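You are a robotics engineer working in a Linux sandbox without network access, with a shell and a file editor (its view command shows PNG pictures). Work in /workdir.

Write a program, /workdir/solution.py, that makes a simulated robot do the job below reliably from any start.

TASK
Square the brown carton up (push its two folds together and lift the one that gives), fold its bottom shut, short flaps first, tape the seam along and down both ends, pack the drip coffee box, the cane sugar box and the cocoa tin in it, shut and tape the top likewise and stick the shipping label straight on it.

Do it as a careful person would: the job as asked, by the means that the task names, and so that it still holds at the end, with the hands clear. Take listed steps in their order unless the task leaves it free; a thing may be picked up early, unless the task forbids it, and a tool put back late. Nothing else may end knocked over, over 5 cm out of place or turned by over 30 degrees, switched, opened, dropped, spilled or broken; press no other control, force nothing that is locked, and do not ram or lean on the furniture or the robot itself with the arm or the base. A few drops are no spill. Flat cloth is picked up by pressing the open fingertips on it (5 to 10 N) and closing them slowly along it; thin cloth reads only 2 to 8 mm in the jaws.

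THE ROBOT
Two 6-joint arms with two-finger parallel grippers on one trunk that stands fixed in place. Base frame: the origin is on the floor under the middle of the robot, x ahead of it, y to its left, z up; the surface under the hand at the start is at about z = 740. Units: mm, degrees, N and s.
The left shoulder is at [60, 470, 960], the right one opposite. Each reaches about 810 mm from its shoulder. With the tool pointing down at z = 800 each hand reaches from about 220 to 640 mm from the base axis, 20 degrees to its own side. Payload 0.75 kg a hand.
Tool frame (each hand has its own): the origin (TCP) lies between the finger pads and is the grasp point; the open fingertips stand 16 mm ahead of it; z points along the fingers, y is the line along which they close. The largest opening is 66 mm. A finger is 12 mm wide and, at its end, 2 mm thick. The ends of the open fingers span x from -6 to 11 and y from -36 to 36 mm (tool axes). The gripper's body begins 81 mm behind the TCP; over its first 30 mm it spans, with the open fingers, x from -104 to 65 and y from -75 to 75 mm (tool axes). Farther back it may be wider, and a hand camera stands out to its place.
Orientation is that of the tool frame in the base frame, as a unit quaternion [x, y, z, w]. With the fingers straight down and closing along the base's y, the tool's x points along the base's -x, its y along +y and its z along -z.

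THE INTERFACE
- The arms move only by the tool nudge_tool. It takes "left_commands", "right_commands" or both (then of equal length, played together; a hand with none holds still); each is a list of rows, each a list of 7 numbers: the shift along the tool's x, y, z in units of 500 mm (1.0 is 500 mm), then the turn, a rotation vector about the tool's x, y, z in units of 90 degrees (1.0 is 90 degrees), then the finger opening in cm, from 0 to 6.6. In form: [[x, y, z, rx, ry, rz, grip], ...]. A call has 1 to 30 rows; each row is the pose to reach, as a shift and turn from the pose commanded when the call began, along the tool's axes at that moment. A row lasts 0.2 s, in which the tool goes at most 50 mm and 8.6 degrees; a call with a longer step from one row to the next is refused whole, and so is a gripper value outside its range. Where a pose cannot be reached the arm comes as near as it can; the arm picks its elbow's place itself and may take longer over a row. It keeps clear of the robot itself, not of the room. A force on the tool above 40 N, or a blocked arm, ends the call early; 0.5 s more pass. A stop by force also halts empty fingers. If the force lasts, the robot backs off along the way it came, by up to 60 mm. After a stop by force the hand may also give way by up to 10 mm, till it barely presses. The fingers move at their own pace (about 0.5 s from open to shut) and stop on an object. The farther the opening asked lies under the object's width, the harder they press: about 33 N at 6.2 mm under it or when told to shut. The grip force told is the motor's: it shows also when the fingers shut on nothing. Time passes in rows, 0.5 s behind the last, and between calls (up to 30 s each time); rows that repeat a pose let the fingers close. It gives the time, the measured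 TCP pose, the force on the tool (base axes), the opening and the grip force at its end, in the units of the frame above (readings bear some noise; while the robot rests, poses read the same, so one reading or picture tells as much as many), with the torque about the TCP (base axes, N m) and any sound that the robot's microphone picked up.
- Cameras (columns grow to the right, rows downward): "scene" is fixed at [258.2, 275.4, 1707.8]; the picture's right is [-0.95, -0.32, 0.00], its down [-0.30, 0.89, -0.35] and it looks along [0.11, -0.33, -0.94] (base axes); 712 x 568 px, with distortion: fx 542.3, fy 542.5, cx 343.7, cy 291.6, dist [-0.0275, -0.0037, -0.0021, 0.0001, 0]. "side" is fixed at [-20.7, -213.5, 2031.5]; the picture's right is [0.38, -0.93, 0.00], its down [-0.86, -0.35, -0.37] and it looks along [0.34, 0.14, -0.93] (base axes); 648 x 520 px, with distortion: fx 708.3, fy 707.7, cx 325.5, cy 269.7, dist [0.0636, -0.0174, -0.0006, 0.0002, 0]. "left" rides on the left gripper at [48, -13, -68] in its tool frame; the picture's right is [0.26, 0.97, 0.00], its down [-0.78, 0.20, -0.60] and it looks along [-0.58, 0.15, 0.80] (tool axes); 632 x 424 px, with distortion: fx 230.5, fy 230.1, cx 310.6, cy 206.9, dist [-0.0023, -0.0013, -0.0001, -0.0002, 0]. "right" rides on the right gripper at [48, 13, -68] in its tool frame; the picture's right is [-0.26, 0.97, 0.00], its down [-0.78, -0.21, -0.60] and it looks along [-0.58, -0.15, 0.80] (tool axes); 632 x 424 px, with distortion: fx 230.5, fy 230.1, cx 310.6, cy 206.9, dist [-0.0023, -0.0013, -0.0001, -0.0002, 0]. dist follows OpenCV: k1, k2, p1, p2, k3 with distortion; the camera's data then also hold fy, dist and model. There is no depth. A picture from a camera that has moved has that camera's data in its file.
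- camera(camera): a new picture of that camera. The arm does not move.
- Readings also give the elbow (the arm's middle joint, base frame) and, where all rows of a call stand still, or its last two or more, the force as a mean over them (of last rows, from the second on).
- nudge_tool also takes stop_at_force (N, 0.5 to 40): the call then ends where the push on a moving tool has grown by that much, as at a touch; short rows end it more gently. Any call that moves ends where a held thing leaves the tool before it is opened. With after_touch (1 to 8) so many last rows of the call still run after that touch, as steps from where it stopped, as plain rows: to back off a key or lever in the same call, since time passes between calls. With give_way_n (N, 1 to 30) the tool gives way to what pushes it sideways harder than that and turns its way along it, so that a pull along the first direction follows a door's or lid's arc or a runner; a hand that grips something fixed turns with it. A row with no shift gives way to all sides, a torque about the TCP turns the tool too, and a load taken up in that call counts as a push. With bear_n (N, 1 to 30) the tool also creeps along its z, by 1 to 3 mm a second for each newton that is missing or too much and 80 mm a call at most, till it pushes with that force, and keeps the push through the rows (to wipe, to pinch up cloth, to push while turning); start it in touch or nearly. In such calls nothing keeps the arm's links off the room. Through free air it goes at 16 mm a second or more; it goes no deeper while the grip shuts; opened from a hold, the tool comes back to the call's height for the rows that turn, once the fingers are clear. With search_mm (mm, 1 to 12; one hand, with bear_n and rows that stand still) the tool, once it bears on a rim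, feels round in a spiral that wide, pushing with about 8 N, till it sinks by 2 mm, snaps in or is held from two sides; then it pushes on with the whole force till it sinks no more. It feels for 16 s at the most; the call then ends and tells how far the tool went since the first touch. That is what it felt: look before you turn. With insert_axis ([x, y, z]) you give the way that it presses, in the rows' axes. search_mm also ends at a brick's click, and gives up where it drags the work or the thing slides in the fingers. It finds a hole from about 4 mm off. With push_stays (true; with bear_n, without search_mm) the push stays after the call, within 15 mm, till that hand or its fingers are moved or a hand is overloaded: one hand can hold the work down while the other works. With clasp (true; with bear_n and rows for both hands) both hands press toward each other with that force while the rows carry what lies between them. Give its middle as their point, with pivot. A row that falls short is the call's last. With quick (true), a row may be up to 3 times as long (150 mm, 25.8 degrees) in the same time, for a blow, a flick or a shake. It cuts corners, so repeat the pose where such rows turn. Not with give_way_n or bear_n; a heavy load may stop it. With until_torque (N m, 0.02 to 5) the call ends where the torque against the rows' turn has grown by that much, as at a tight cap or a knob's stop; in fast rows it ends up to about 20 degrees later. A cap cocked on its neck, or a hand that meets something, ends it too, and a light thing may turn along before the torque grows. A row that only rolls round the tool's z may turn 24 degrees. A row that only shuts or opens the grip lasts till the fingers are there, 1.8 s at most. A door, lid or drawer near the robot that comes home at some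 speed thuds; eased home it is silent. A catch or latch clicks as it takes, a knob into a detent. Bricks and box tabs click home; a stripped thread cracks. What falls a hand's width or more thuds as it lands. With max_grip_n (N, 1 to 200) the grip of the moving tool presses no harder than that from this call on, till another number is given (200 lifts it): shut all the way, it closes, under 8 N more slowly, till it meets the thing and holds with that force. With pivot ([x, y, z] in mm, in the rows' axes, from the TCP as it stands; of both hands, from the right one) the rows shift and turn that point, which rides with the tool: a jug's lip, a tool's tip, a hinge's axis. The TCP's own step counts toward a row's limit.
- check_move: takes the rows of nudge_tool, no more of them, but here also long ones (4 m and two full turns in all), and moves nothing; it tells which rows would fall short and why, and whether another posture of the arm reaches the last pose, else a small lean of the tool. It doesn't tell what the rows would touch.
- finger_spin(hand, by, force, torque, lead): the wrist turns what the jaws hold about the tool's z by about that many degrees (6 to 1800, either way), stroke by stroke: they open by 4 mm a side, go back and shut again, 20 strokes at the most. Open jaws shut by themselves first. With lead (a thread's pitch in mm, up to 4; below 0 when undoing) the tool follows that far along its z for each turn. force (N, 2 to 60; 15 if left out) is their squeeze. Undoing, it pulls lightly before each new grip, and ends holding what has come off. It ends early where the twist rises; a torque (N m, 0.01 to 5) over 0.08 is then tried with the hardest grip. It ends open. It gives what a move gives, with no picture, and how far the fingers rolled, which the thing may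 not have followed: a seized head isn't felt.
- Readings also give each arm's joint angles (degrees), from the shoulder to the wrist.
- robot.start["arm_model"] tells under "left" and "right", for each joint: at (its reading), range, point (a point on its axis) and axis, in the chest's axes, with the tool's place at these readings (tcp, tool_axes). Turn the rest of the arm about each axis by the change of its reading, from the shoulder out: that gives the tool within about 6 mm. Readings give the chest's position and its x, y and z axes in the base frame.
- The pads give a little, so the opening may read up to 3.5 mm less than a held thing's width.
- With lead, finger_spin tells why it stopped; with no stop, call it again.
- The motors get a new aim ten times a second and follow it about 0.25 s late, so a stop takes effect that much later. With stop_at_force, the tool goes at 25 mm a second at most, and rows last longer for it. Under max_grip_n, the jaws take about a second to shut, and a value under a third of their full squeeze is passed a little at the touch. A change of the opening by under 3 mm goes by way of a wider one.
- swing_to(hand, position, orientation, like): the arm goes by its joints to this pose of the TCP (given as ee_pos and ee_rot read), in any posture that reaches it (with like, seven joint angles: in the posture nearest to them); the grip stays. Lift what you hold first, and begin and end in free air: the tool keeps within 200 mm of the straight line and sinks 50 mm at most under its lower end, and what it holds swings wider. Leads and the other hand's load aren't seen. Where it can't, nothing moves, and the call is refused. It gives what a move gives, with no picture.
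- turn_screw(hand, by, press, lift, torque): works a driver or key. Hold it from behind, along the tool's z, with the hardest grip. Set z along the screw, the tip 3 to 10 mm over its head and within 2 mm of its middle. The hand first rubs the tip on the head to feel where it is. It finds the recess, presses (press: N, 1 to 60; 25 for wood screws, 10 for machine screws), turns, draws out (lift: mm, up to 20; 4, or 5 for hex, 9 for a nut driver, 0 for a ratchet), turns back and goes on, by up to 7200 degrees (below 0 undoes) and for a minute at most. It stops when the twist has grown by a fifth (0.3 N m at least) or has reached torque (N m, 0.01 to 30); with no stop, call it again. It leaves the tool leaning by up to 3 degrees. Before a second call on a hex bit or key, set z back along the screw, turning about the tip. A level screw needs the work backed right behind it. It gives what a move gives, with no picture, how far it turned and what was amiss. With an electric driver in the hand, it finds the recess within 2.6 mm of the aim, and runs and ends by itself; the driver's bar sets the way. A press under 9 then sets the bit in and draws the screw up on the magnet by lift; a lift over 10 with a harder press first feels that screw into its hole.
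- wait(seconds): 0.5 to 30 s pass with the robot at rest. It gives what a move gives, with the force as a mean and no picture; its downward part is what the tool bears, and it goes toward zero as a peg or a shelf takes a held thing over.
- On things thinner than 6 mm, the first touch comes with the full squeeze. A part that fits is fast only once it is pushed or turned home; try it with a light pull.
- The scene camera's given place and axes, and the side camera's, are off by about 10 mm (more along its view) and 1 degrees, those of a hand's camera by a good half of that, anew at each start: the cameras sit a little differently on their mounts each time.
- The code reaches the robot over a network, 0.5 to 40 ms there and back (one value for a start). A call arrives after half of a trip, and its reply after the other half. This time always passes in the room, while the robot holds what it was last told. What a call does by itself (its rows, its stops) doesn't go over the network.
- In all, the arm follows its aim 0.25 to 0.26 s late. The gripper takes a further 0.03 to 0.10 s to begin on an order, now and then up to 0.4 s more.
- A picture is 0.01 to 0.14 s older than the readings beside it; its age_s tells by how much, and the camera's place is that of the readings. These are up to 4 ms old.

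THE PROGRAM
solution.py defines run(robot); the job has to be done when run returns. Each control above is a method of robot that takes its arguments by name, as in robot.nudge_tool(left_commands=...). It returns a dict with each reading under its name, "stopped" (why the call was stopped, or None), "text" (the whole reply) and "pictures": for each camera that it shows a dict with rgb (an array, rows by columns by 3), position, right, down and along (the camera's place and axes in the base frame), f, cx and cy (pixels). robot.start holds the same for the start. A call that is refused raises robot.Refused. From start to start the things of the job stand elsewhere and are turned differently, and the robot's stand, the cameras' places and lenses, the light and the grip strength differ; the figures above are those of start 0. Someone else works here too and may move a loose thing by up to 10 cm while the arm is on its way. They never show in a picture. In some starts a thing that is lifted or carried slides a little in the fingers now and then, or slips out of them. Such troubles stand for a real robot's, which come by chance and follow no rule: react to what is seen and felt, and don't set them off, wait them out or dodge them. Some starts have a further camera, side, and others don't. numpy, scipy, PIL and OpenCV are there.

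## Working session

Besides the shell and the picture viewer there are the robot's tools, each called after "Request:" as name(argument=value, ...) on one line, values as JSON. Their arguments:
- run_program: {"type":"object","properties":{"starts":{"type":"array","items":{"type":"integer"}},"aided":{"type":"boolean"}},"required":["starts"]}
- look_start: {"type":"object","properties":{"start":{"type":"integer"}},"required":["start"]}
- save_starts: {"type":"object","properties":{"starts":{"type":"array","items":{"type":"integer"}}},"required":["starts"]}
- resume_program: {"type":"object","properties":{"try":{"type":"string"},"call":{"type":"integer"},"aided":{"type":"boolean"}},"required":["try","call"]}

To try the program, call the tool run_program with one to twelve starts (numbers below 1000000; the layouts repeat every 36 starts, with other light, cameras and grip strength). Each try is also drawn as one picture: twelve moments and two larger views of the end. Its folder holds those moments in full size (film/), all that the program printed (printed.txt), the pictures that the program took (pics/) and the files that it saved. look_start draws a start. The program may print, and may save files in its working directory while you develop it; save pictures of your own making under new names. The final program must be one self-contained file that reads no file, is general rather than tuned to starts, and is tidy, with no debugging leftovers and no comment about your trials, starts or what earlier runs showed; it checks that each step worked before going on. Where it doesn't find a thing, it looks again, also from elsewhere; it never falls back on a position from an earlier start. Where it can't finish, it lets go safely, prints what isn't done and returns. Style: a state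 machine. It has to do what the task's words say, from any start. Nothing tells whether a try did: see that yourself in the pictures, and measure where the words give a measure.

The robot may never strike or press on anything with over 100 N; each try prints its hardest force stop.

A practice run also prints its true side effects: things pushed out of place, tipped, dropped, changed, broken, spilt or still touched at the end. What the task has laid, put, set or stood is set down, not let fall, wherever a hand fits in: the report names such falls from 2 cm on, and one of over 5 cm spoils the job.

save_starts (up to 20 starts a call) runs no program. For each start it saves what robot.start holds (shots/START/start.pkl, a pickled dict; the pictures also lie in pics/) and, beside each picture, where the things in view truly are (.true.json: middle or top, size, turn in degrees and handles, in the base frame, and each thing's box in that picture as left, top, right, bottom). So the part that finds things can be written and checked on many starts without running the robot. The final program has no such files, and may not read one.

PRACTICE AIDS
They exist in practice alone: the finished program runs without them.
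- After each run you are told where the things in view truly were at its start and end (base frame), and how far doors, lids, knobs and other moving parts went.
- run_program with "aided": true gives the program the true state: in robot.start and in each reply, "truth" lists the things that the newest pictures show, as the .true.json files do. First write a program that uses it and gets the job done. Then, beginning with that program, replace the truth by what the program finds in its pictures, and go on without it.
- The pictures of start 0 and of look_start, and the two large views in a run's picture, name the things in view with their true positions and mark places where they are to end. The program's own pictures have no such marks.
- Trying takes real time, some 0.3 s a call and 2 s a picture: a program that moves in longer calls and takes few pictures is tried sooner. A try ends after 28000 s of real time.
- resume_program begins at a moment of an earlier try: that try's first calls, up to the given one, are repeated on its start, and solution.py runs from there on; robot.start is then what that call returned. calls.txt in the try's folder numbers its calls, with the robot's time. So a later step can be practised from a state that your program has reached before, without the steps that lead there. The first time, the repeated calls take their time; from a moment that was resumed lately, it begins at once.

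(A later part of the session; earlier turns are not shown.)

```bash
cd /workdir; ls; ls src dev tools; wc -l src/*.py; cat tools/b.sh; cat dev/harness.py
```

```text
__pycache__
dev
pics
runs
shots
solution.py
src
start0
tools
view
dev:
e1.py
e10.py
e11.py
e12.py
e13.py
e14.py
e15.py
e16.py
e17.py
e18.py
e19.py
e2.py
e20.py
e21.py
e22.py
e3.py
e4.py
e5.py
e6.py
e7.py
e8.py
e9.py
harness.py
lib0.py
lib1.py
plan.py
s1.py
s2.py
s3.py
s4.py
s5.py
s6.py
s7.py
t.py

src:
a_math.py
b_arm.py
c_vision.py
d_shapes.py
e_eyes.py
f_folding.py
g_taping.py
h_job.py

tools:
b.sh
cal1.py
cal2.py
cam.py
col.py
crop.py
dry.py
ends.py
jf.py
jf2.py
jf3.py
last.sh
layout.py
mk.sh
montage.py
out.sh
v.py
vis0.py
  122 src/a_math.py
  351 src/b_arm.py
  204 src/c_vision.py
  102 src/d_shapes.py
  101 src/e_eyes.py
  216 src/f_folding.py
  154 src/g_taping.py
  444 src/h_job.py
 1694 total
# tools/b.sh ['python settings']  -> solution.py with the harness;  tools/b.sh final -> without
cd /workdir; if [ "$1" = final ]; then cat src/*.py > solution.py; else (cat src/*.py dev/harness.py; echo "$1") > solution.py; fi; python3 -m py_compile solution.py


# ======== development harness (not part of the final program)
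import os, pickle, builtins, time, traceback
np.set_printoptions(precision=1, suppress=True, linewidth=200)
_out = open('out.txt', 'a', buffering=1) if 'runs' in os.getcwd() else None
def log(*a, **k): builtins.print(*a, file=_out, **k)
def print(*a, **k): log('!!', *a, **k); _out and builtins.print(*a, **k)
class Spy:
    def __init__(s, robot, n=0):
        s.r, s.n, s.start, s.Refused, s.T, s.now, s.log, s.t = robot, n, robot.start, robot.Refused, {}, {}, [], 0; s.note(robot.start)
    def note(s, r):
        t = r.get('truth') or []; s.now = {x['name']: x for x in (t['things'] if isinstance(t, dict) else t)}; s.T.update(s.now); s.t = r.get('time', s.t)
    def __getattr__(s, name):
        if name.startswith('__'): raise AttributeError(name)
        def call(**k):
            s.n += 1
            try: r = getattr(s.r, name)(**k)
            except s.Refused as e: log(f'  REFUSED {s.n}', str(e)[:150]); raise
            s.note(r); s.log.append((s.n, name, {k: v for k, v in r.items() if k != 'pictures'}))
            for l in r['text'].split('\n'):
                if 'out of reach' in l: log(f'  SHORT {s.n}', l[:5], l[50:190])
                if l.startswith('stopped'): log(f'  STOP {s.n}', l[8:100])
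                if l.startswith('heard') and re.sub('rip|snap|[, ]', '', l[6:]): log(f'  SOUND {s.n}', l[6:80])
            return r
        return call
SPY = JOB = None
def flapstate():
    return ' '.join(f"{''.join(w[0] for w in n.split()[2:])}={t['now']:.0f}" for n, t in sorted(SPY.now.items()) if 'now' in t and 'carton' in n and abs(t['now']) > 1.5 and 'back wall' not in n)
def true_carton():
    T = SPY.T
    try:
        p, q = vec(*T['brown carton back wall']['pivot']), vec(*T['brown carton left wall']['pivot']); u = unit(p - q)
        v = unit(q - vec(*T['brown carton left wall']['centre']) - 1.75 * u); return np.r_[(p + q) / 2 - 75 * v, heading_of(u)]
    except KeyError: return np.zeros(4)
def hook(owner, name):
    def deco(f):
        old = owner[name] if isinstance(owner, dict) else getattr(owner, name)
        def new(*a, **k): return f(old, *a, **k)
        owner.__setitem__(name, new) if isinstance(owner, dict) else setattr(owner, name, new)
    return deco
@hook(Hands, 'move')
def _(old, s, left=None, right=None, **k):
    try: old(s, left, right, **k)
    finally:
        log(f'   m{SPY.n}', *[f"{a.name[0]} {s.tip(a).round().astype(int)} e{s.lag(a).round().astype(int)} F{np.round(s.reading[a.name+'_contact_force']).astype(int)} g{s.gap(a):.0f}"
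                            for a, p in zip(s.arms, (left, right)) if p is not None], flapstate())
@hook(Hands, 'enter')
def _(old, s, arm, paths, touching=('carton',)):
    p = s.plan(arm, paths, touching); log(f'  enter {SPY.n} {arm.name} room {p.room:.0f} option', [k for k, x in enumerate(paths) if x is p.path], None if p.q is None else p.q.round().astype(int))
    return old(s, arm, paths, touching)
PICS = []
@hook(Eyes, 'shoot')
def _(old, s, camera):
    r = old(s, camera); r[0]['n'] = SPY.n; return r
@hook(Picture, '__init__')
def _(old, s, shot, *a): old(s, shot, *a); s.n = shot.get('n', 0); PICS.append((s.n, s.p, s.R))
def overlay(shape, r, pictures):
    for k, p in enumerate(pictures):
        f = f'see_{p.n:04d}.jpg'; im = cv2.imread(f) if os.path.exists(f) else np.clip(p.rgb - 4, 0, 255).astype('u1')[..., ::-1].copy()
        for q in p.silhouette(shape.hulls(r.x), None if r.nudges is None else r.nudges[k]):
            cv2.polylines(im, [(np.clip(q, -2000, 2000) * 16).round().astype('i4')], True, (0, 255, 0) if r.quality > .6 else (0, 0, 255), 1, cv2.LINE_AA, 4)
        cv2.imwrite(f, im)
@hook(globals(), 'find')
def _(old, shape, expected, pictures, *a):
    t = time.process_time(); r = old(shape, expected, pictures, *a); overlay(shape, r, pictures)
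    log(f'  find {[p.n for p in pictures]} {shape.colour} q {r.quality:.2f}', r.x, f'{time.process_time() - t:.1f}s'); return r
@hook(globals(), 'fit')
def _(old, shape, guess, pictures, cov=None):
    r = old(shape, guess, pictures, cov)
    if cov is not None or shape.spread[0] < 10: overlay(shape, r, pictures); log(f'  fit {[p.n for p in pictures]} q {r.quality:.2f}', r.x)
    return r
@hook(Eyes, 'calibrate')
def _(old, s, flat):
    x = old(s, flat)
    for a in s.hands.arms: log('  cal', a.name, a.zero, a.mount)
    return x
@hook(Job, 'see_flat')
def _(old, s, *a):
    r = old(s, *a); t = SPY.T.get('brown carton back wall')
    if t: u = unit((vec(*t['pivot']) - SPY.T['brown carton left wall']['pivot']) * LEVEL); log('  = flat', s.carton, 'err', s.carton - np.r_[(t['pivot'] - 180 * u)[:2], heading_of(u)])
    return r
@hook(Job, 'see_carton')
def _(old, s, *a):
    r = old(s, *a); t = true_carton(); log('  = carton', s.carton, 'flaps', np.round(s.flaps).astype(int), *(['err', s.carton[:2] - t[:2], '%.1f' % wrap(s.carton[2] - t[3], 180), 'z %.0f' % t[2], flapstate()] if SPY.T else [])); return r
@hook(Job, 'see_good')
def _(old, s, name, *a):
    old(s, name, *a); t = SPY.T.get(name); g = s.goods[name]
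    if t: log('  =', name, g.origin[:2], 'err', g.origin[:2] - t['centre'][:2], '%.0f' % wrap(g.heading - t['yaw'], 1 if 'tin' in name else 180))
@hook(Job, 'see_label')
def _(old, s, *a):
    old(s, *a); t = SPY.T.get('shipping label'); g = s.label
    if t: log('  = label', g.origin[:2], 'err', g.origin[:2] - t['centre'][:2], '%.1f' % wrap(g.heading - t['yaw'] - 90, 180))
@hook(Job, 'see_gun')
def _(old, s, *a):
    old(s, *a); t = SPY.T.get('red tape gun'); g = s.gun
    if t: log('  = gun', g.origin[:2], 'err', (g.at(-197, 36) - Frame(*t['centre'][:2], t['yaw']).at(141.5 - 197, 36 - 50.5))[:2], '%.1f' % wrap(g.heading - t['yaw']))
def true_roller(s):
    g = SPY.now.get('red tape gun')
    if not g: return ''
    from scipy.optimize import least_squares
    c, h = vec(*g['centre']), vec(*g['handles'][0]); G0 = s.hands.where(s.arm).R @ GUN_GRIP[1].T
    G = turn(least_squares(lambda x: np.r_[c + turn(x) @ G0 @ vec(-93.3, -17.2, 0) - h, 100 * ((turn(x) @ G0)[:, 2] @ G0[:, 1])], np.zeros(3)).x) @ G0
    t = true_carton(); u = toward(s.box.heading + wrap(t[3] - s.box.heading, 180)); o = c + G @ vec(141.5, -50.5, 0) - t[:3] - 52 * Z
    return 'true %.0f %.0f v %.0f psi %.0f' % (-o @ u, o[2], o @ np.cross(Z, u), math.degrees(math.atan2(-G[2, 0], G[:, 0] @ u)))
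@hook(TapeRun, 'go')
def _(old, s, *keys, **k):
    n = len(s.hands.sounds); r = old(s, *keys, **k); log(f'   t{SPY.n}', true_roller(s), 'est %.0f %.0f' % tuple(s.place), 'want', *np.round(s.key).astype(int), 'gap %.1f' % s.hands.gap(s.arm), *s.hands.sounds[n:]); return r
@hook(Job, 'advance')
def _(old, s):
    robot, s.hands.robot = s.hands.robot, None
    pickle.dump((plain(s), SPY.T), open(f'state_{SPY.n}.pkl', 'wb')); s.hands.robot = robot
    log(f'# {SPY.n} {s.state} t={SPY.t:.0f} real={time.time() - T0:.0f}')
    if s.state in STOP: s.state = None; s.todo = []; return
    old(s)
def plain(o, seen=None):
    """classes of this file by name, so that a later version can load them"""
    if isinstance(o, tuple) and hasattr(o, '_fields'): return ('@nt', type(o).__name__, [plain(x) for x in o])
    if isinstance(o, Eyes): return ('@eyes', o.bare, o.slack is CAMERA_SLACK)
    if isinstance(o, Hands): return ('@hands', [plain(a) for a in o.arms], plain(o.blocks), {k: v for k, v in o.reading.items() if k != 'pictures'})
    if isinstance(o, (Job, Arm, Frame)): return ('@', type(o).__name__, plain(o.__dict__))
    if isinstance(o, Counter): return o
    if isinstance(o, dict): return {k: plain(v) for k, v in o.items()}
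    if isinstance(o, list): return [plain(x) for x in o]
    return o
def revive(o):
    if isinstance(o, tuple) and o and isinstance(o[0], str) and o[0] == '@nt': return globals()[o[1]](*map(revive, o[2]))
    if isinstance(o, tuple) and o and isinstance(o[0], str) and o[0] == '@': x = object.__new__(globals()[o[1]]); x.__dict__.update(revive(o[2])); return x
    if isinstance(o, Counter): return o
    if isinstance(o, dict): return {k: revive(v) for k, v in o.items()}
    if isinstance(o, list): return [revive(x) for x in o]
    return o
STOP = (); RESUME = None; STATE = None; T0 = time.time()
def run(robot):
    global SPY, JOB
    SPY = Spy(robot, RESUME[1] if RESUME else 0); JOB = job = Job(SPY)
    if RESUME:
        d, T = pickle.load(open(f'/workdir/runs/{RESUME[0]}/state_{RESUME[1]}.pkl', 'rb')); d = d[2]; h, e = d.pop('hands'), d.pop('eyes'); SPY.T = {**T, **SPY.T}
        job.__dict__.update(revive(d)); job.eyes.bare = e[1]; job.eyes.slack = CAMERA_SLACK if e[2] else LOOSE_CAMERA_SLACK
        for a, b in zip(job.hands.arms, revive(h[1])): a.__dict__.update(b.__dict__)
        job.hands.blocks = revive(h[2]); job.hands.reading = {**h[3], **job.hands.reading}; job.state = STATE or job.state; job.setbacks.clear()
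    try: job.run()
    except Exception: log(traceback.format_exc()); raise
    finally: log(f'# {SPY.n} end t={SPY.t:.0f} real={time.time() - T0:.0f}'); pickle.dump((SPY.log, PICS), open('log.pkl', 'wb'))
```

```bash
cd /workdir; cat src/a_math.py src/b_arm.py
```

```text
"""Set up a carton, tape its bottom, pack it, tape its top and label it.

The program has four layers: geometry, the arms (Arm, Hands), vision (Picture, fit, Eyes) and the job
itself, a state machine (Job). Units are mm, degrees, N and s; places are in the base frame.
"""
import itertools
import math
import re
from collections import Counter, namedtuple

import cv2
import numpy as np
from scipy.spatial.transform import Rotation

X, Y, Z = np.eye(3)
NONE = np.zeros(3)
LEVEL = X + Y
TABLE = 740.0


class Setback(Exception):
    """A step did not go as it should."""


# ---------------------------------------------------------------------------------------------- geometry

def vec(*values):
    return np.array(values, float)


def norm(v):
    return float(np.linalg.norm(v))


def unit(v):
    return v / norm(v)


def wrap(angle, period=360):
    return (angle + period / 2) % period - period / 2


def cos_sin(angle):
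    return math.cos(math.radians(angle)), math.sin(math.radians(angle))


def toward(heading):
    return vec(*cos_sin(heading), 0)


def heading_of(v):
    return math.degrees(math.atan2(v[1], v[0]))


def turn(vector):
    """The rotation matrix of a rotation vector."""
    return cv2.Rodrigues(np.radians(vector))[0]


def turn_of(R):
    """The rotation vector of a rotation matrix."""
    if np.trace(R) < -0.9:
        return Rotation.from_matrix(R).as_rotvec(degrees=True)
    sine = vec(R[2, 1] - R[1, 2], R[0, 2] - R[2, 0], R[1, 0] - R[0, 1]) / 2
    return sine * math.degrees(math.atan2(norm(sine), (np.trace(R) - 1) / 2)) / max(norm(sine), 1e-12)


def slerp(A, B, t):
    return A @ turn(turn_of(A.T @ B) * t)


def ramp(x, *knots):
    """The value at x of the broken line through the knots (x, value)."""
    return float(np.interp(x, *zip(*knots)))


def between(keys, parts):
    """The keys after the first, with evenly spaced ones put in; parts(change) tells how many."""
    out = []
    for a, b in itertools.pairwise(np.array(keys, float)):
        n = max(1, math.ceil(parts(b - a)))
        out += [a + (b - a) * k / n for k in range(1, n + 1)]
    return out


class Frame:
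    """A place and a heading; u runs along the heading, v to its left."""

    def __init__(self, x, y, heading, z=0.0):
        self.origin, self.heading = vec(x, y, z), heading
        self.u, self.v = toward(heading), toward(heading + 90)

    def at(self, u=0.0, v=0.0, z=0.0):
        return self.origin + u * self.u + v * self.v + z * Z

    def place(self, points):
        return self.origin + points @ np.array([self.u, self.v, Z])


class Block(Frame):
    """An upright box on the table: something to keep clear of."""

    def __init__(self, x, y, heading, length, width, top=TABLE):
        super().__init__(x, y, heading)
        self.half, self.top = vec(length, width) / 2, top

    def beside(self, points):
        """The signed distance of points from the footprint."""
        d = abs((points - self.origin) @ np.column_stack([self.u, self.v])) - self.half
        return np.linalg.norm(np.maximum(d, 0), axis=-1) + np.minimum(d.max(-1), 0)

    def clearance(self, points):
        return np.maximum(self.beside(points), points[..., 2] - self.top).min()

    def samples(self):
        steps = np.linspace(-1, 1, 5)
        return self.place(np.array([(i * self.half[0], j * self.half[1], 0) for i in steps for j in steps]))

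    def gap(self, other):
        return min(self.beside(other.samples()).min(), other.beside(self.samples()).min())


# -------------------------------------------------------------------------------------------------- arms

OPEN = 66.0
TIP = vec(0, 0, 16)
UPPER_ARM, ELBOW_OFFSET, FOREARM, HAND_LENGTH = math.hypot(300, 60), math.degrees(math.atan2(60, 300)), 300.0, 199.8
TOOL_AHEAD = np.column_stack([-Z, Y, X])
LOWEST, HIGHEST = vec(-175, -104, 2, -175, -105, -175), vec(175, 70, 178, 175, 126, 175)
REST, HIGH = vec(5, -25, 100, 0, 50, 0), vec(25, -12, 88)
TRUNK = Block(-105, 0, 0, 600, 2000, 852)

# The soft joints: sag for each mm of lever of elbow, wrist, hand and camera; the share of it that the motors
# do not read; friction at no load and for each degree of sag; give for each N mm.
SAG = np.array([[0, 0, 0, 0], [.19, .64, .16, .43], [0, .57, .05, .38],
                [0, 0, .92, 0], [0, 0, .55, -.16], [0, 0, 0, 0]]) / 300
UNREAD_SAG = vec(0, .1, .25, 0, .15, 0)
FRICTION, LOAD_FRICTION = vec(.34, .13, .36, .22, .18, .42), vec(0, .51, .36, 0, 0, 0)
GIVE = vec(.76, .32, .29, .92, .51, 2.0) / 1000

# Outermost points of the hand in tool axes: rail, cameras, wrist.
HAND_BODY = np.array([(0, 75, -90), (0, -75, -90), (0, 40, -81), (0, -40, -81), (-104, 0, -100), (-55, 0, -90),
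                      (65, 20, -80), (65, -20, -80), (0, 0, -200)], float)


class Pose(namedtuple("Pose", "p R grip push")):
    """Where the TCP is to be, the finger opening, and the force that the hand is to exert there."""

    def shifted(self, shift):
        return self._replace(p=self.p + shift)

    def opened(self, grip):
        return self._replace(grip=grip)

    def pushing(self, push):
        return self._replace(push=push)

    def blend(self, other, t):
        return Pose(self.p + (other.p - self.p) * t, slerp(self.R, other.R, t), other.grip,
                    self.push + (other.push - self.push) * t)

    def steps_to(self, other, mm, degrees):
        return max(norm(other.p - self.p) / mm, norm(turn_of(self.R.T @ other.R)) / degrees,
                   norm(other.push - self.push) / 4)

    def outline(self):
        """Points of the hand's body, then of the fingers' backs, then the two fingertips."""
        half = self.grip / 2
        fingers = [(0, half + 20, -35), (0, -half - 20, -35), (0, half + 2, 16), (0, -half - 2, 16)]
        return self.p + np.vstack([HAND_BODY, fingers]) @ self.R.T


def pitched(heading, pitch, roll=0.0):
    """The tool's axes when it points along a heading and down by pitch; at roll 0 the fingers close level."""
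    return turn(heading * Z) @ turn(pitch * Y) @ turn(roll * X) @ TOOL_AHEAD


class Arm:
    """One arm's kinematics and softness, and the state that it was last sent to."""

    def __init__(self, name, sign):
        self.name, self.sign = name, sign
        self.shoulder = vec(60, -470 * sign, 960)
        self.zero = np.zeros(6)      # true joint angles less the read ones
        self.mount = np.zeros(6)     # shift and turn of the camera on its mount
        self.sense = np.zeros(6)     # which way each joint last moved
        self.tip = TIP               # the point in tool axes at which the hand pushes
        self.load = None             # place in tool axes and weight of a held thing
        self.holding = False
        self.q = self.goal = self.order = None

    def pose(self, point, pitch, heading=None, roll=0.0, grip=OPEN, push=NONE, tip=TIP):
        """The pose that puts tip at point; without a heading the tool lies in the arm's own plane."""
        p = point
        for _ in range(3 if heading is None else 1):
            R = pitched(heading_of(p - self.shoulder) if heading is None else heading, pitch, roll)
            p = point - R @ tip
        return Pose(p, R, grip, push)

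    def chain(self, q):
        """The TCP, the tool's axes, and each joint's axis and a point on it."""
        s = self.sign
        A = turn(s * q[0] * Z)
        across = A[:, 1]
        elbow = self.shoulder + A @ turn(q[1] * Y) @ vec(60, 0, 300)
        A = A @ turn((q[1] + q[2] - 90) * Y)
        forearm = A[:, 0]
        wrist = elbow + FOREARM * forearm
        A = A @ turn(s * q[3] * X)
        bend = A[:, 1]
        A = A @ turn(q[4] * Y) @ turn(s * q[5] * X)
        axes = np.array([s * Z, across, across, s * forearm, bend, s * A[:, 0]])
        points = np.array([self.shoulder, self.shoulder, elbow, wrist, wrist, wrist])
        return wrist + HAND_LENGTH * A[:, 0], A @ TOOL_AHEAD, axes, points

    def pose_at(self, q, grip=OPEN):
        return Pose(*self.chain(q)[:2], grip, NONE)

    def spare_reach(self, pose):
        return UPPER_ARM + FOREARM - norm(pose.p - HAND_LENGTH * pose.R[:, 2] - self.shoulder)

    def postures(self, pose):
        """The joint angles that give a pose: the wrist bent one way and the other."""
        w = pose.p - HAND_LENGTH * pose.R[:, 2] - self.shoulder
        d = norm(w)
        if not 60 < d < UPPER_ARM + FOREARM - 1:
            return []
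        pan = heading_of(w)
        lift = (90 - ELBOW_OFFSET - math.degrees(math.asin(w[2] / d))
                - math.degrees(math.acos((UPPER_ARM ** 2 + d * d - FOREARM ** 2) / (2 * UPPER_ARM * d))))
        elbow = 180 + ELBOW_OFFSET - math.degrees(
            math.acos((UPPER_ARM ** 2 + FOREARM ** 2 - d * d) / (2 * UPPER_ARM * FOREARM)))
        M = (turn(pan * Z) @ turn((lift + elbow - 90) * Y)).T @ pose.R @ TOOL_AHEAD.T
        twist, bend, roll = np.degrees([math.atan2(M[1, 0], -M[2, 0]), math.acos(min(1, max(-1, M[0, 0]))),
                                        math.atan2(M[0, 1], M[0, 2])])
        s = self.sign
        return [vec(s * pan, lift, elbow, s * twist, bend, s * roll),
                vec(s * pan, lift, elbow, s * wrap(twist + 180), -bend, s * wrap(roll + 180))]

    def posture_near(self, pose, q):
        options = [q + wrap(option - q) for option in self.postures(pose)]
        if not options:
            raise Setback(f"a place is out of the {self.name} arm's reach")
        return min(options, key=lambda option: abs(option - q).sum())

    def sag(self, q):
        p, R, axes, points = self.chain(q)
        masses = np.array([points[2], points[3], p, p + 100 * R[:, 0]])
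        levers = np.einsum("jk,jmk->jm", axes, np.cross(masses[None] - points[:, None], -Z))
        levers[:, 3] -= levers[:, 2]
        return (levers * SAG).sum(1)

    def true_angles(self, read):
        return read + self.zero + UNREAD_SAG * self.sag(read)

    def aim(self, q, push=NONE):
        """The joint angles to ask for so that the arm comes to rest at q and exerts the push."""
        p, R, axes, points = self.chain(q)
        moments = np.cross(p + R @ self.tip - points, push)
        if self.load is not None:
            moments += np.cross(p + R @ self.load[0] - points, self.load[1] * Z)
        sag = self.sag(q)
        friction = (FRICTION + LOAD_FRICTION * abs(sag)) * self.sense
        return q - self.zero - (1 + UNREAD_SAG) * sag + friction + GIVE * (axes * moments).sum(1)

    def advance(self, pose):
        """Take a pose as the next goal; returns the pose to order for it."""
        q = self.posture_near(pose, self.q)
        self.sense = np.clip(self.sense + (q - self.q) / 0.08, -1, 1)
        self.q, self.goal = q, pose
        return self.pose_at(self.aim(q, pose.push), pose.grip)

    def room(self, path, q, blocks):
        """How far (in degrees, or 2 mm) a path begun in posture q keeps from all limits and from the blocks."""
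        poses = path[:1]
        for a, b in itertools.pairwise(path):
            n = math.ceil(a.steps_to(b.pushing(a.push), 40, 8))
            poses += [a.blend(b, k / n) for k in range(1, n + 1)]
        reach = min(map(self.spare_reach, poses))
        if reach < 2:
            return reach - 100
        points = np.array([pose.outline() for pose in poses])
        room = min(reach, points[:, :-4, 2].min() - TABLE - 2, *(b.clearance(points) for b in [TRUNK, *blocks])) / 2
        for pose in poses:
            new = self.posture_near(pose, q)
            room, q = min(room, (new - LOWEST).min(), (HIGHEST - new).min(), 45 - abs(new - q).max()), new
        return room


Plan = namedtuple("Plan", "room path q")


class Hands:
    """Moves both arms, making up for their softness, and keeps the latest readings."""

    def __init__(self, robot):
        self.robot, self.reading = robot, dict(robot.start)
        self.arms = self.left, self.right = Arm("left", -1), Arm("right", 1)
        self.blocks = {}
        self.sounds = []
        for arm in self.arms:
            self.resync(arm)
            arm.goal = arm.pose_at(arm.q)

    def note(self, reply):
        self.reading.update(reply)
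        self.sounds += [word.strip() for line in re.findall("heard: (.*)", reply["text"]) for word in line.split(",")]
        return reply

    def angles(self, arm):
        return np.delete(vec(*self.reading[arm.name + "_joint angles"]), 2)

    def gap(self, arm):
        return self.reading[arm.name + "_finger_gap"]

    def corrected(self, arm, p, R):
        """A pose on the hand as the motors read it, put where the calibrated arm has it."""
        angles = self.angles(arm)
        read, true = arm.pose_at(angles), arm.pose_at(arm.true_angles(angles))
        change = true.R @ read.R.T
        return true.p + change @ (p - read.p), change @ R

    def where(self, arm):
        R = Rotation.from_quat(self.reading[arm.name + "_ee_rot"]).as_matrix()
        return Pose(*self.corrected(arm, vec(*self.reading[arm.name + "_ee_pos"]), R), self.gap(arm), NONE)

    def tip(self, arm):
        pose = self.where(arm)
        return pose.p + pose.R @ arm.tip

    def lag(self, arm):
        """How far the hand's tip is from its goal."""
        return self.tip(arm) - arm.goal.p - arm.goal.R @ arm.tip

    def resync(self, arm):
        """After a stop the robot holds the arm where it is."""
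        arm.q, arm.sense = arm.true_angles(self.angles(arm)), np.zeros(6)
        arm.order = arm.pose_at(arm.aim(arm.q))

    def wait(self, seconds):
        self.note(self.robot.wait(seconds=seconds))

    def move(self, left=None, right=None, step=20, rows=1):
        """Go in straight lines through a pose or a list of poses for each hand, both hands keeping pace."""
        paths = {arm: [path] if isinstance(path, Pose) else path
                 for arm, path in zip(self.arms, (left, right)) if path is not None}
        goals = {arm: [arm.goal] for arm in paths}
        for k in range(max(map(len, paths.values()))):
            legs = {arm: (goals[arm][-1], path[min(k, len(path) - 1)]) for arm, path in paths.items()}
            n = max(rows, *(math.ceil(a.steps_to(b, step, 6) - 1e-6) for a, b in legs.values()))
            for arm, (a, b) in legs.items():
                goals[arm] += [a.blend(b, j / n) for j in range(1, n + 1)]
        todo = [dict(zip(goals, poses)) for poses in zip(*goals.values())][1:]
        while todo:
            todo = self.play(todo)

    def play(self, todo):
        """Send as many goals as fit in one call; returns those that are still to do."""
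        arms = list(todo[0])
        start = {arm: arm.order for arm in arms}
        commands, origins = {arm: [] for arm in arms}, []
        for index, goals in enumerate(todo):
            if len(origins) > 24:
                break
            legs = {arm: (arm.order, arm.advance(goal)) for arm, goal in goals.items()}
            n = max(1, *(math.ceil(a.steps_to(b, 49, 8.5)) for a, b in legs.values()))
            if len(origins) + n > 30:
                self.halt(f"the {arms[0].name} arm would have to jump")
            origins += [index] * n
            for arm, (a, b) in legs.items():
                p, R = start[arm][:2]
                for row in (a.blend(b, j / n) for j in range(1, n + 1)):
                    values = [*(R.T @ (row.p - p) / 500), *(turn_of(R.T @ row.R) / 90), row.grip / 10]
                    commands[arm].append([float(value) for value in values])
                arm.order = b
        reply = self.note(self.robot.nudge_tool(**{arm.name + "_commands": rows for arm, rows in commands.items()}))
        if reply["stopped"]:
            return self.after_stop(reply["stopped"], todo, origins)
        for name, rows, why in re.findall(r"(\w+) hand out of reach[^:]*:([^(]*)(.*)", reply["text"]):
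            if str(len(origins)) in re.findall(r"\d+", rows) or "body" in why:
                self.resync(self.left if name == "left" else self.right)
        return todo[origins[-1] + 1:]

    def after_stop(self, why, todo, origins):
        """Go on if the fingers have merely come off a flap; anything else ends the step."""
        arm = self.left if "left hand" in why else self.right
        if "left the tool" not in why or arm.holding:
            self.halt(why)
        row = re.search(r"row (\d+)", why)
        rest = todo[origins[int(row[1]) - 1] if row else origins[-1]:]
        idle = {arm: arm.goal for arm in self.arms}
        for arm in self.arms:
            self.resync(arm)
        return [{**idle, **goals} for goals in rest[:1] + rest]

    def halt(self, why):
        for arm in self.arms:
            grip = arm.goal.grip
            self.resync(arm)
            arm.goal = arm.pose_at(arm.q, grip)
        raise Setback(why)

    def grip(self, arm, opening, rows=4):
        self.move(**{arm.name: arm.goal.opened(opening)}, rows=rows)

    def swing(self, arm, q, splits=2):
        """Go by the joints, in shorter legs if the robot refuses the whole."""
        arm.sense = np.sign(q - arm.q)
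        angles = arm.aim(q)
        order = arm.pose_at(angles)
        try:
            reply = self.note(self.robot.swing_to(
                hand=arm.name, position=order.p.tolist(), orientation=Rotation.from_matrix(order.R).as_quat().tolist(),
                like=np.insert(angles, 2, 0).tolist()))
        except self.robot.Refused as refusal:
            if not splits:
                raise Setback(str(refusal)) from refusal
            self.swing(arm, (arm.q + q) / 2, splits - 1)
            return self.swing(arm, q, splits - 1)
        arm.q, arm.goal, arm.order = q, arm.pose_at(q, arm.goal.grip), order
        if reply["stopped"]:
            self.halt(reply["stopped"])

    def clearance(self, arm, q):
        """How far the hand in a posture is from the table, the things on it and the other hand."""
        points = arm.pose_at(q, arm.goal.grip).outline()
        other = (self.right if arm is self.left else self.left).goal.outline()
        return min(points[:, 2].min() - TABLE - 60, np.linalg.norm(points[:, None] - other, axis=2).min() - 50,
                   *(block.clearance(points) for block in [TRUNK, *self.blocks.values()]))

    def travel(self, arm, q):
        """Swing to a posture: directly if that way is clear, else over the top."""
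        def spare(route):
            legs = between([arm.q, *route], lambda change: abs(change).max() / 4)
            return min(min(self.clearance(arm, w) for w in legs) - needed, 0)

        def lifted(w, pan):
            return np.r_[pan, HIGH[1:], w[3:]]

        needed = min(25, self.clearance(arm, arm.q) - 3, self.clearance(arm, q) - 3)
        middle = (arm.q + q) / 2
        routes = [[q]] if abs(q - arm.q).max() < 70 else []
        routes += [[lifted(middle, HIGH[0]), q], [lifted(arm.q, HIGH[0]), lifted(q, HIGH[0]), q],
                   [lifted(arm.q, arm.q[0]), lifted(q, q[0]), q]]
        for w in next((route for route in routes if spare(route) == 0), None) or max(routes, key=spare):
            self.swing(arm, w)

    def rest(self, arm):
        if abs(arm.q - REST).max() > 1:
            self.travel(arm, REST)

    def plan(self, arm, paths, touching=("carton",)):
        """Of the paths offered, and the postures to begin them in, the one with the most room; early ones first."""
        blocks = [block for name, block in self.blocks.items() if name not in touching]
        best = Plan(-math.inf, None, None)
        for rank, path in enumerate(paths):
            if best.room > 14 - rank / 4:
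                break
            for q in arm.postures(path[0]):
                room = min(arm.room(path, q, blocks), 14) - rank / 4 - abs(q - arm.q).max() / 200
                if room > best.room:
                    best = Plan(room, path, q)
        return best

    def enter(self, arm, paths, touching=("carton",)):
        """Choose a path and bring the hand to its beginning."""
        plan = self.plan(arm, paths, touching)
        if plan.room < -10:
            raise Setback(f"the {arm.name} arm has no room for this")
        self.travel(arm, plan.q)
        return plan.path
```

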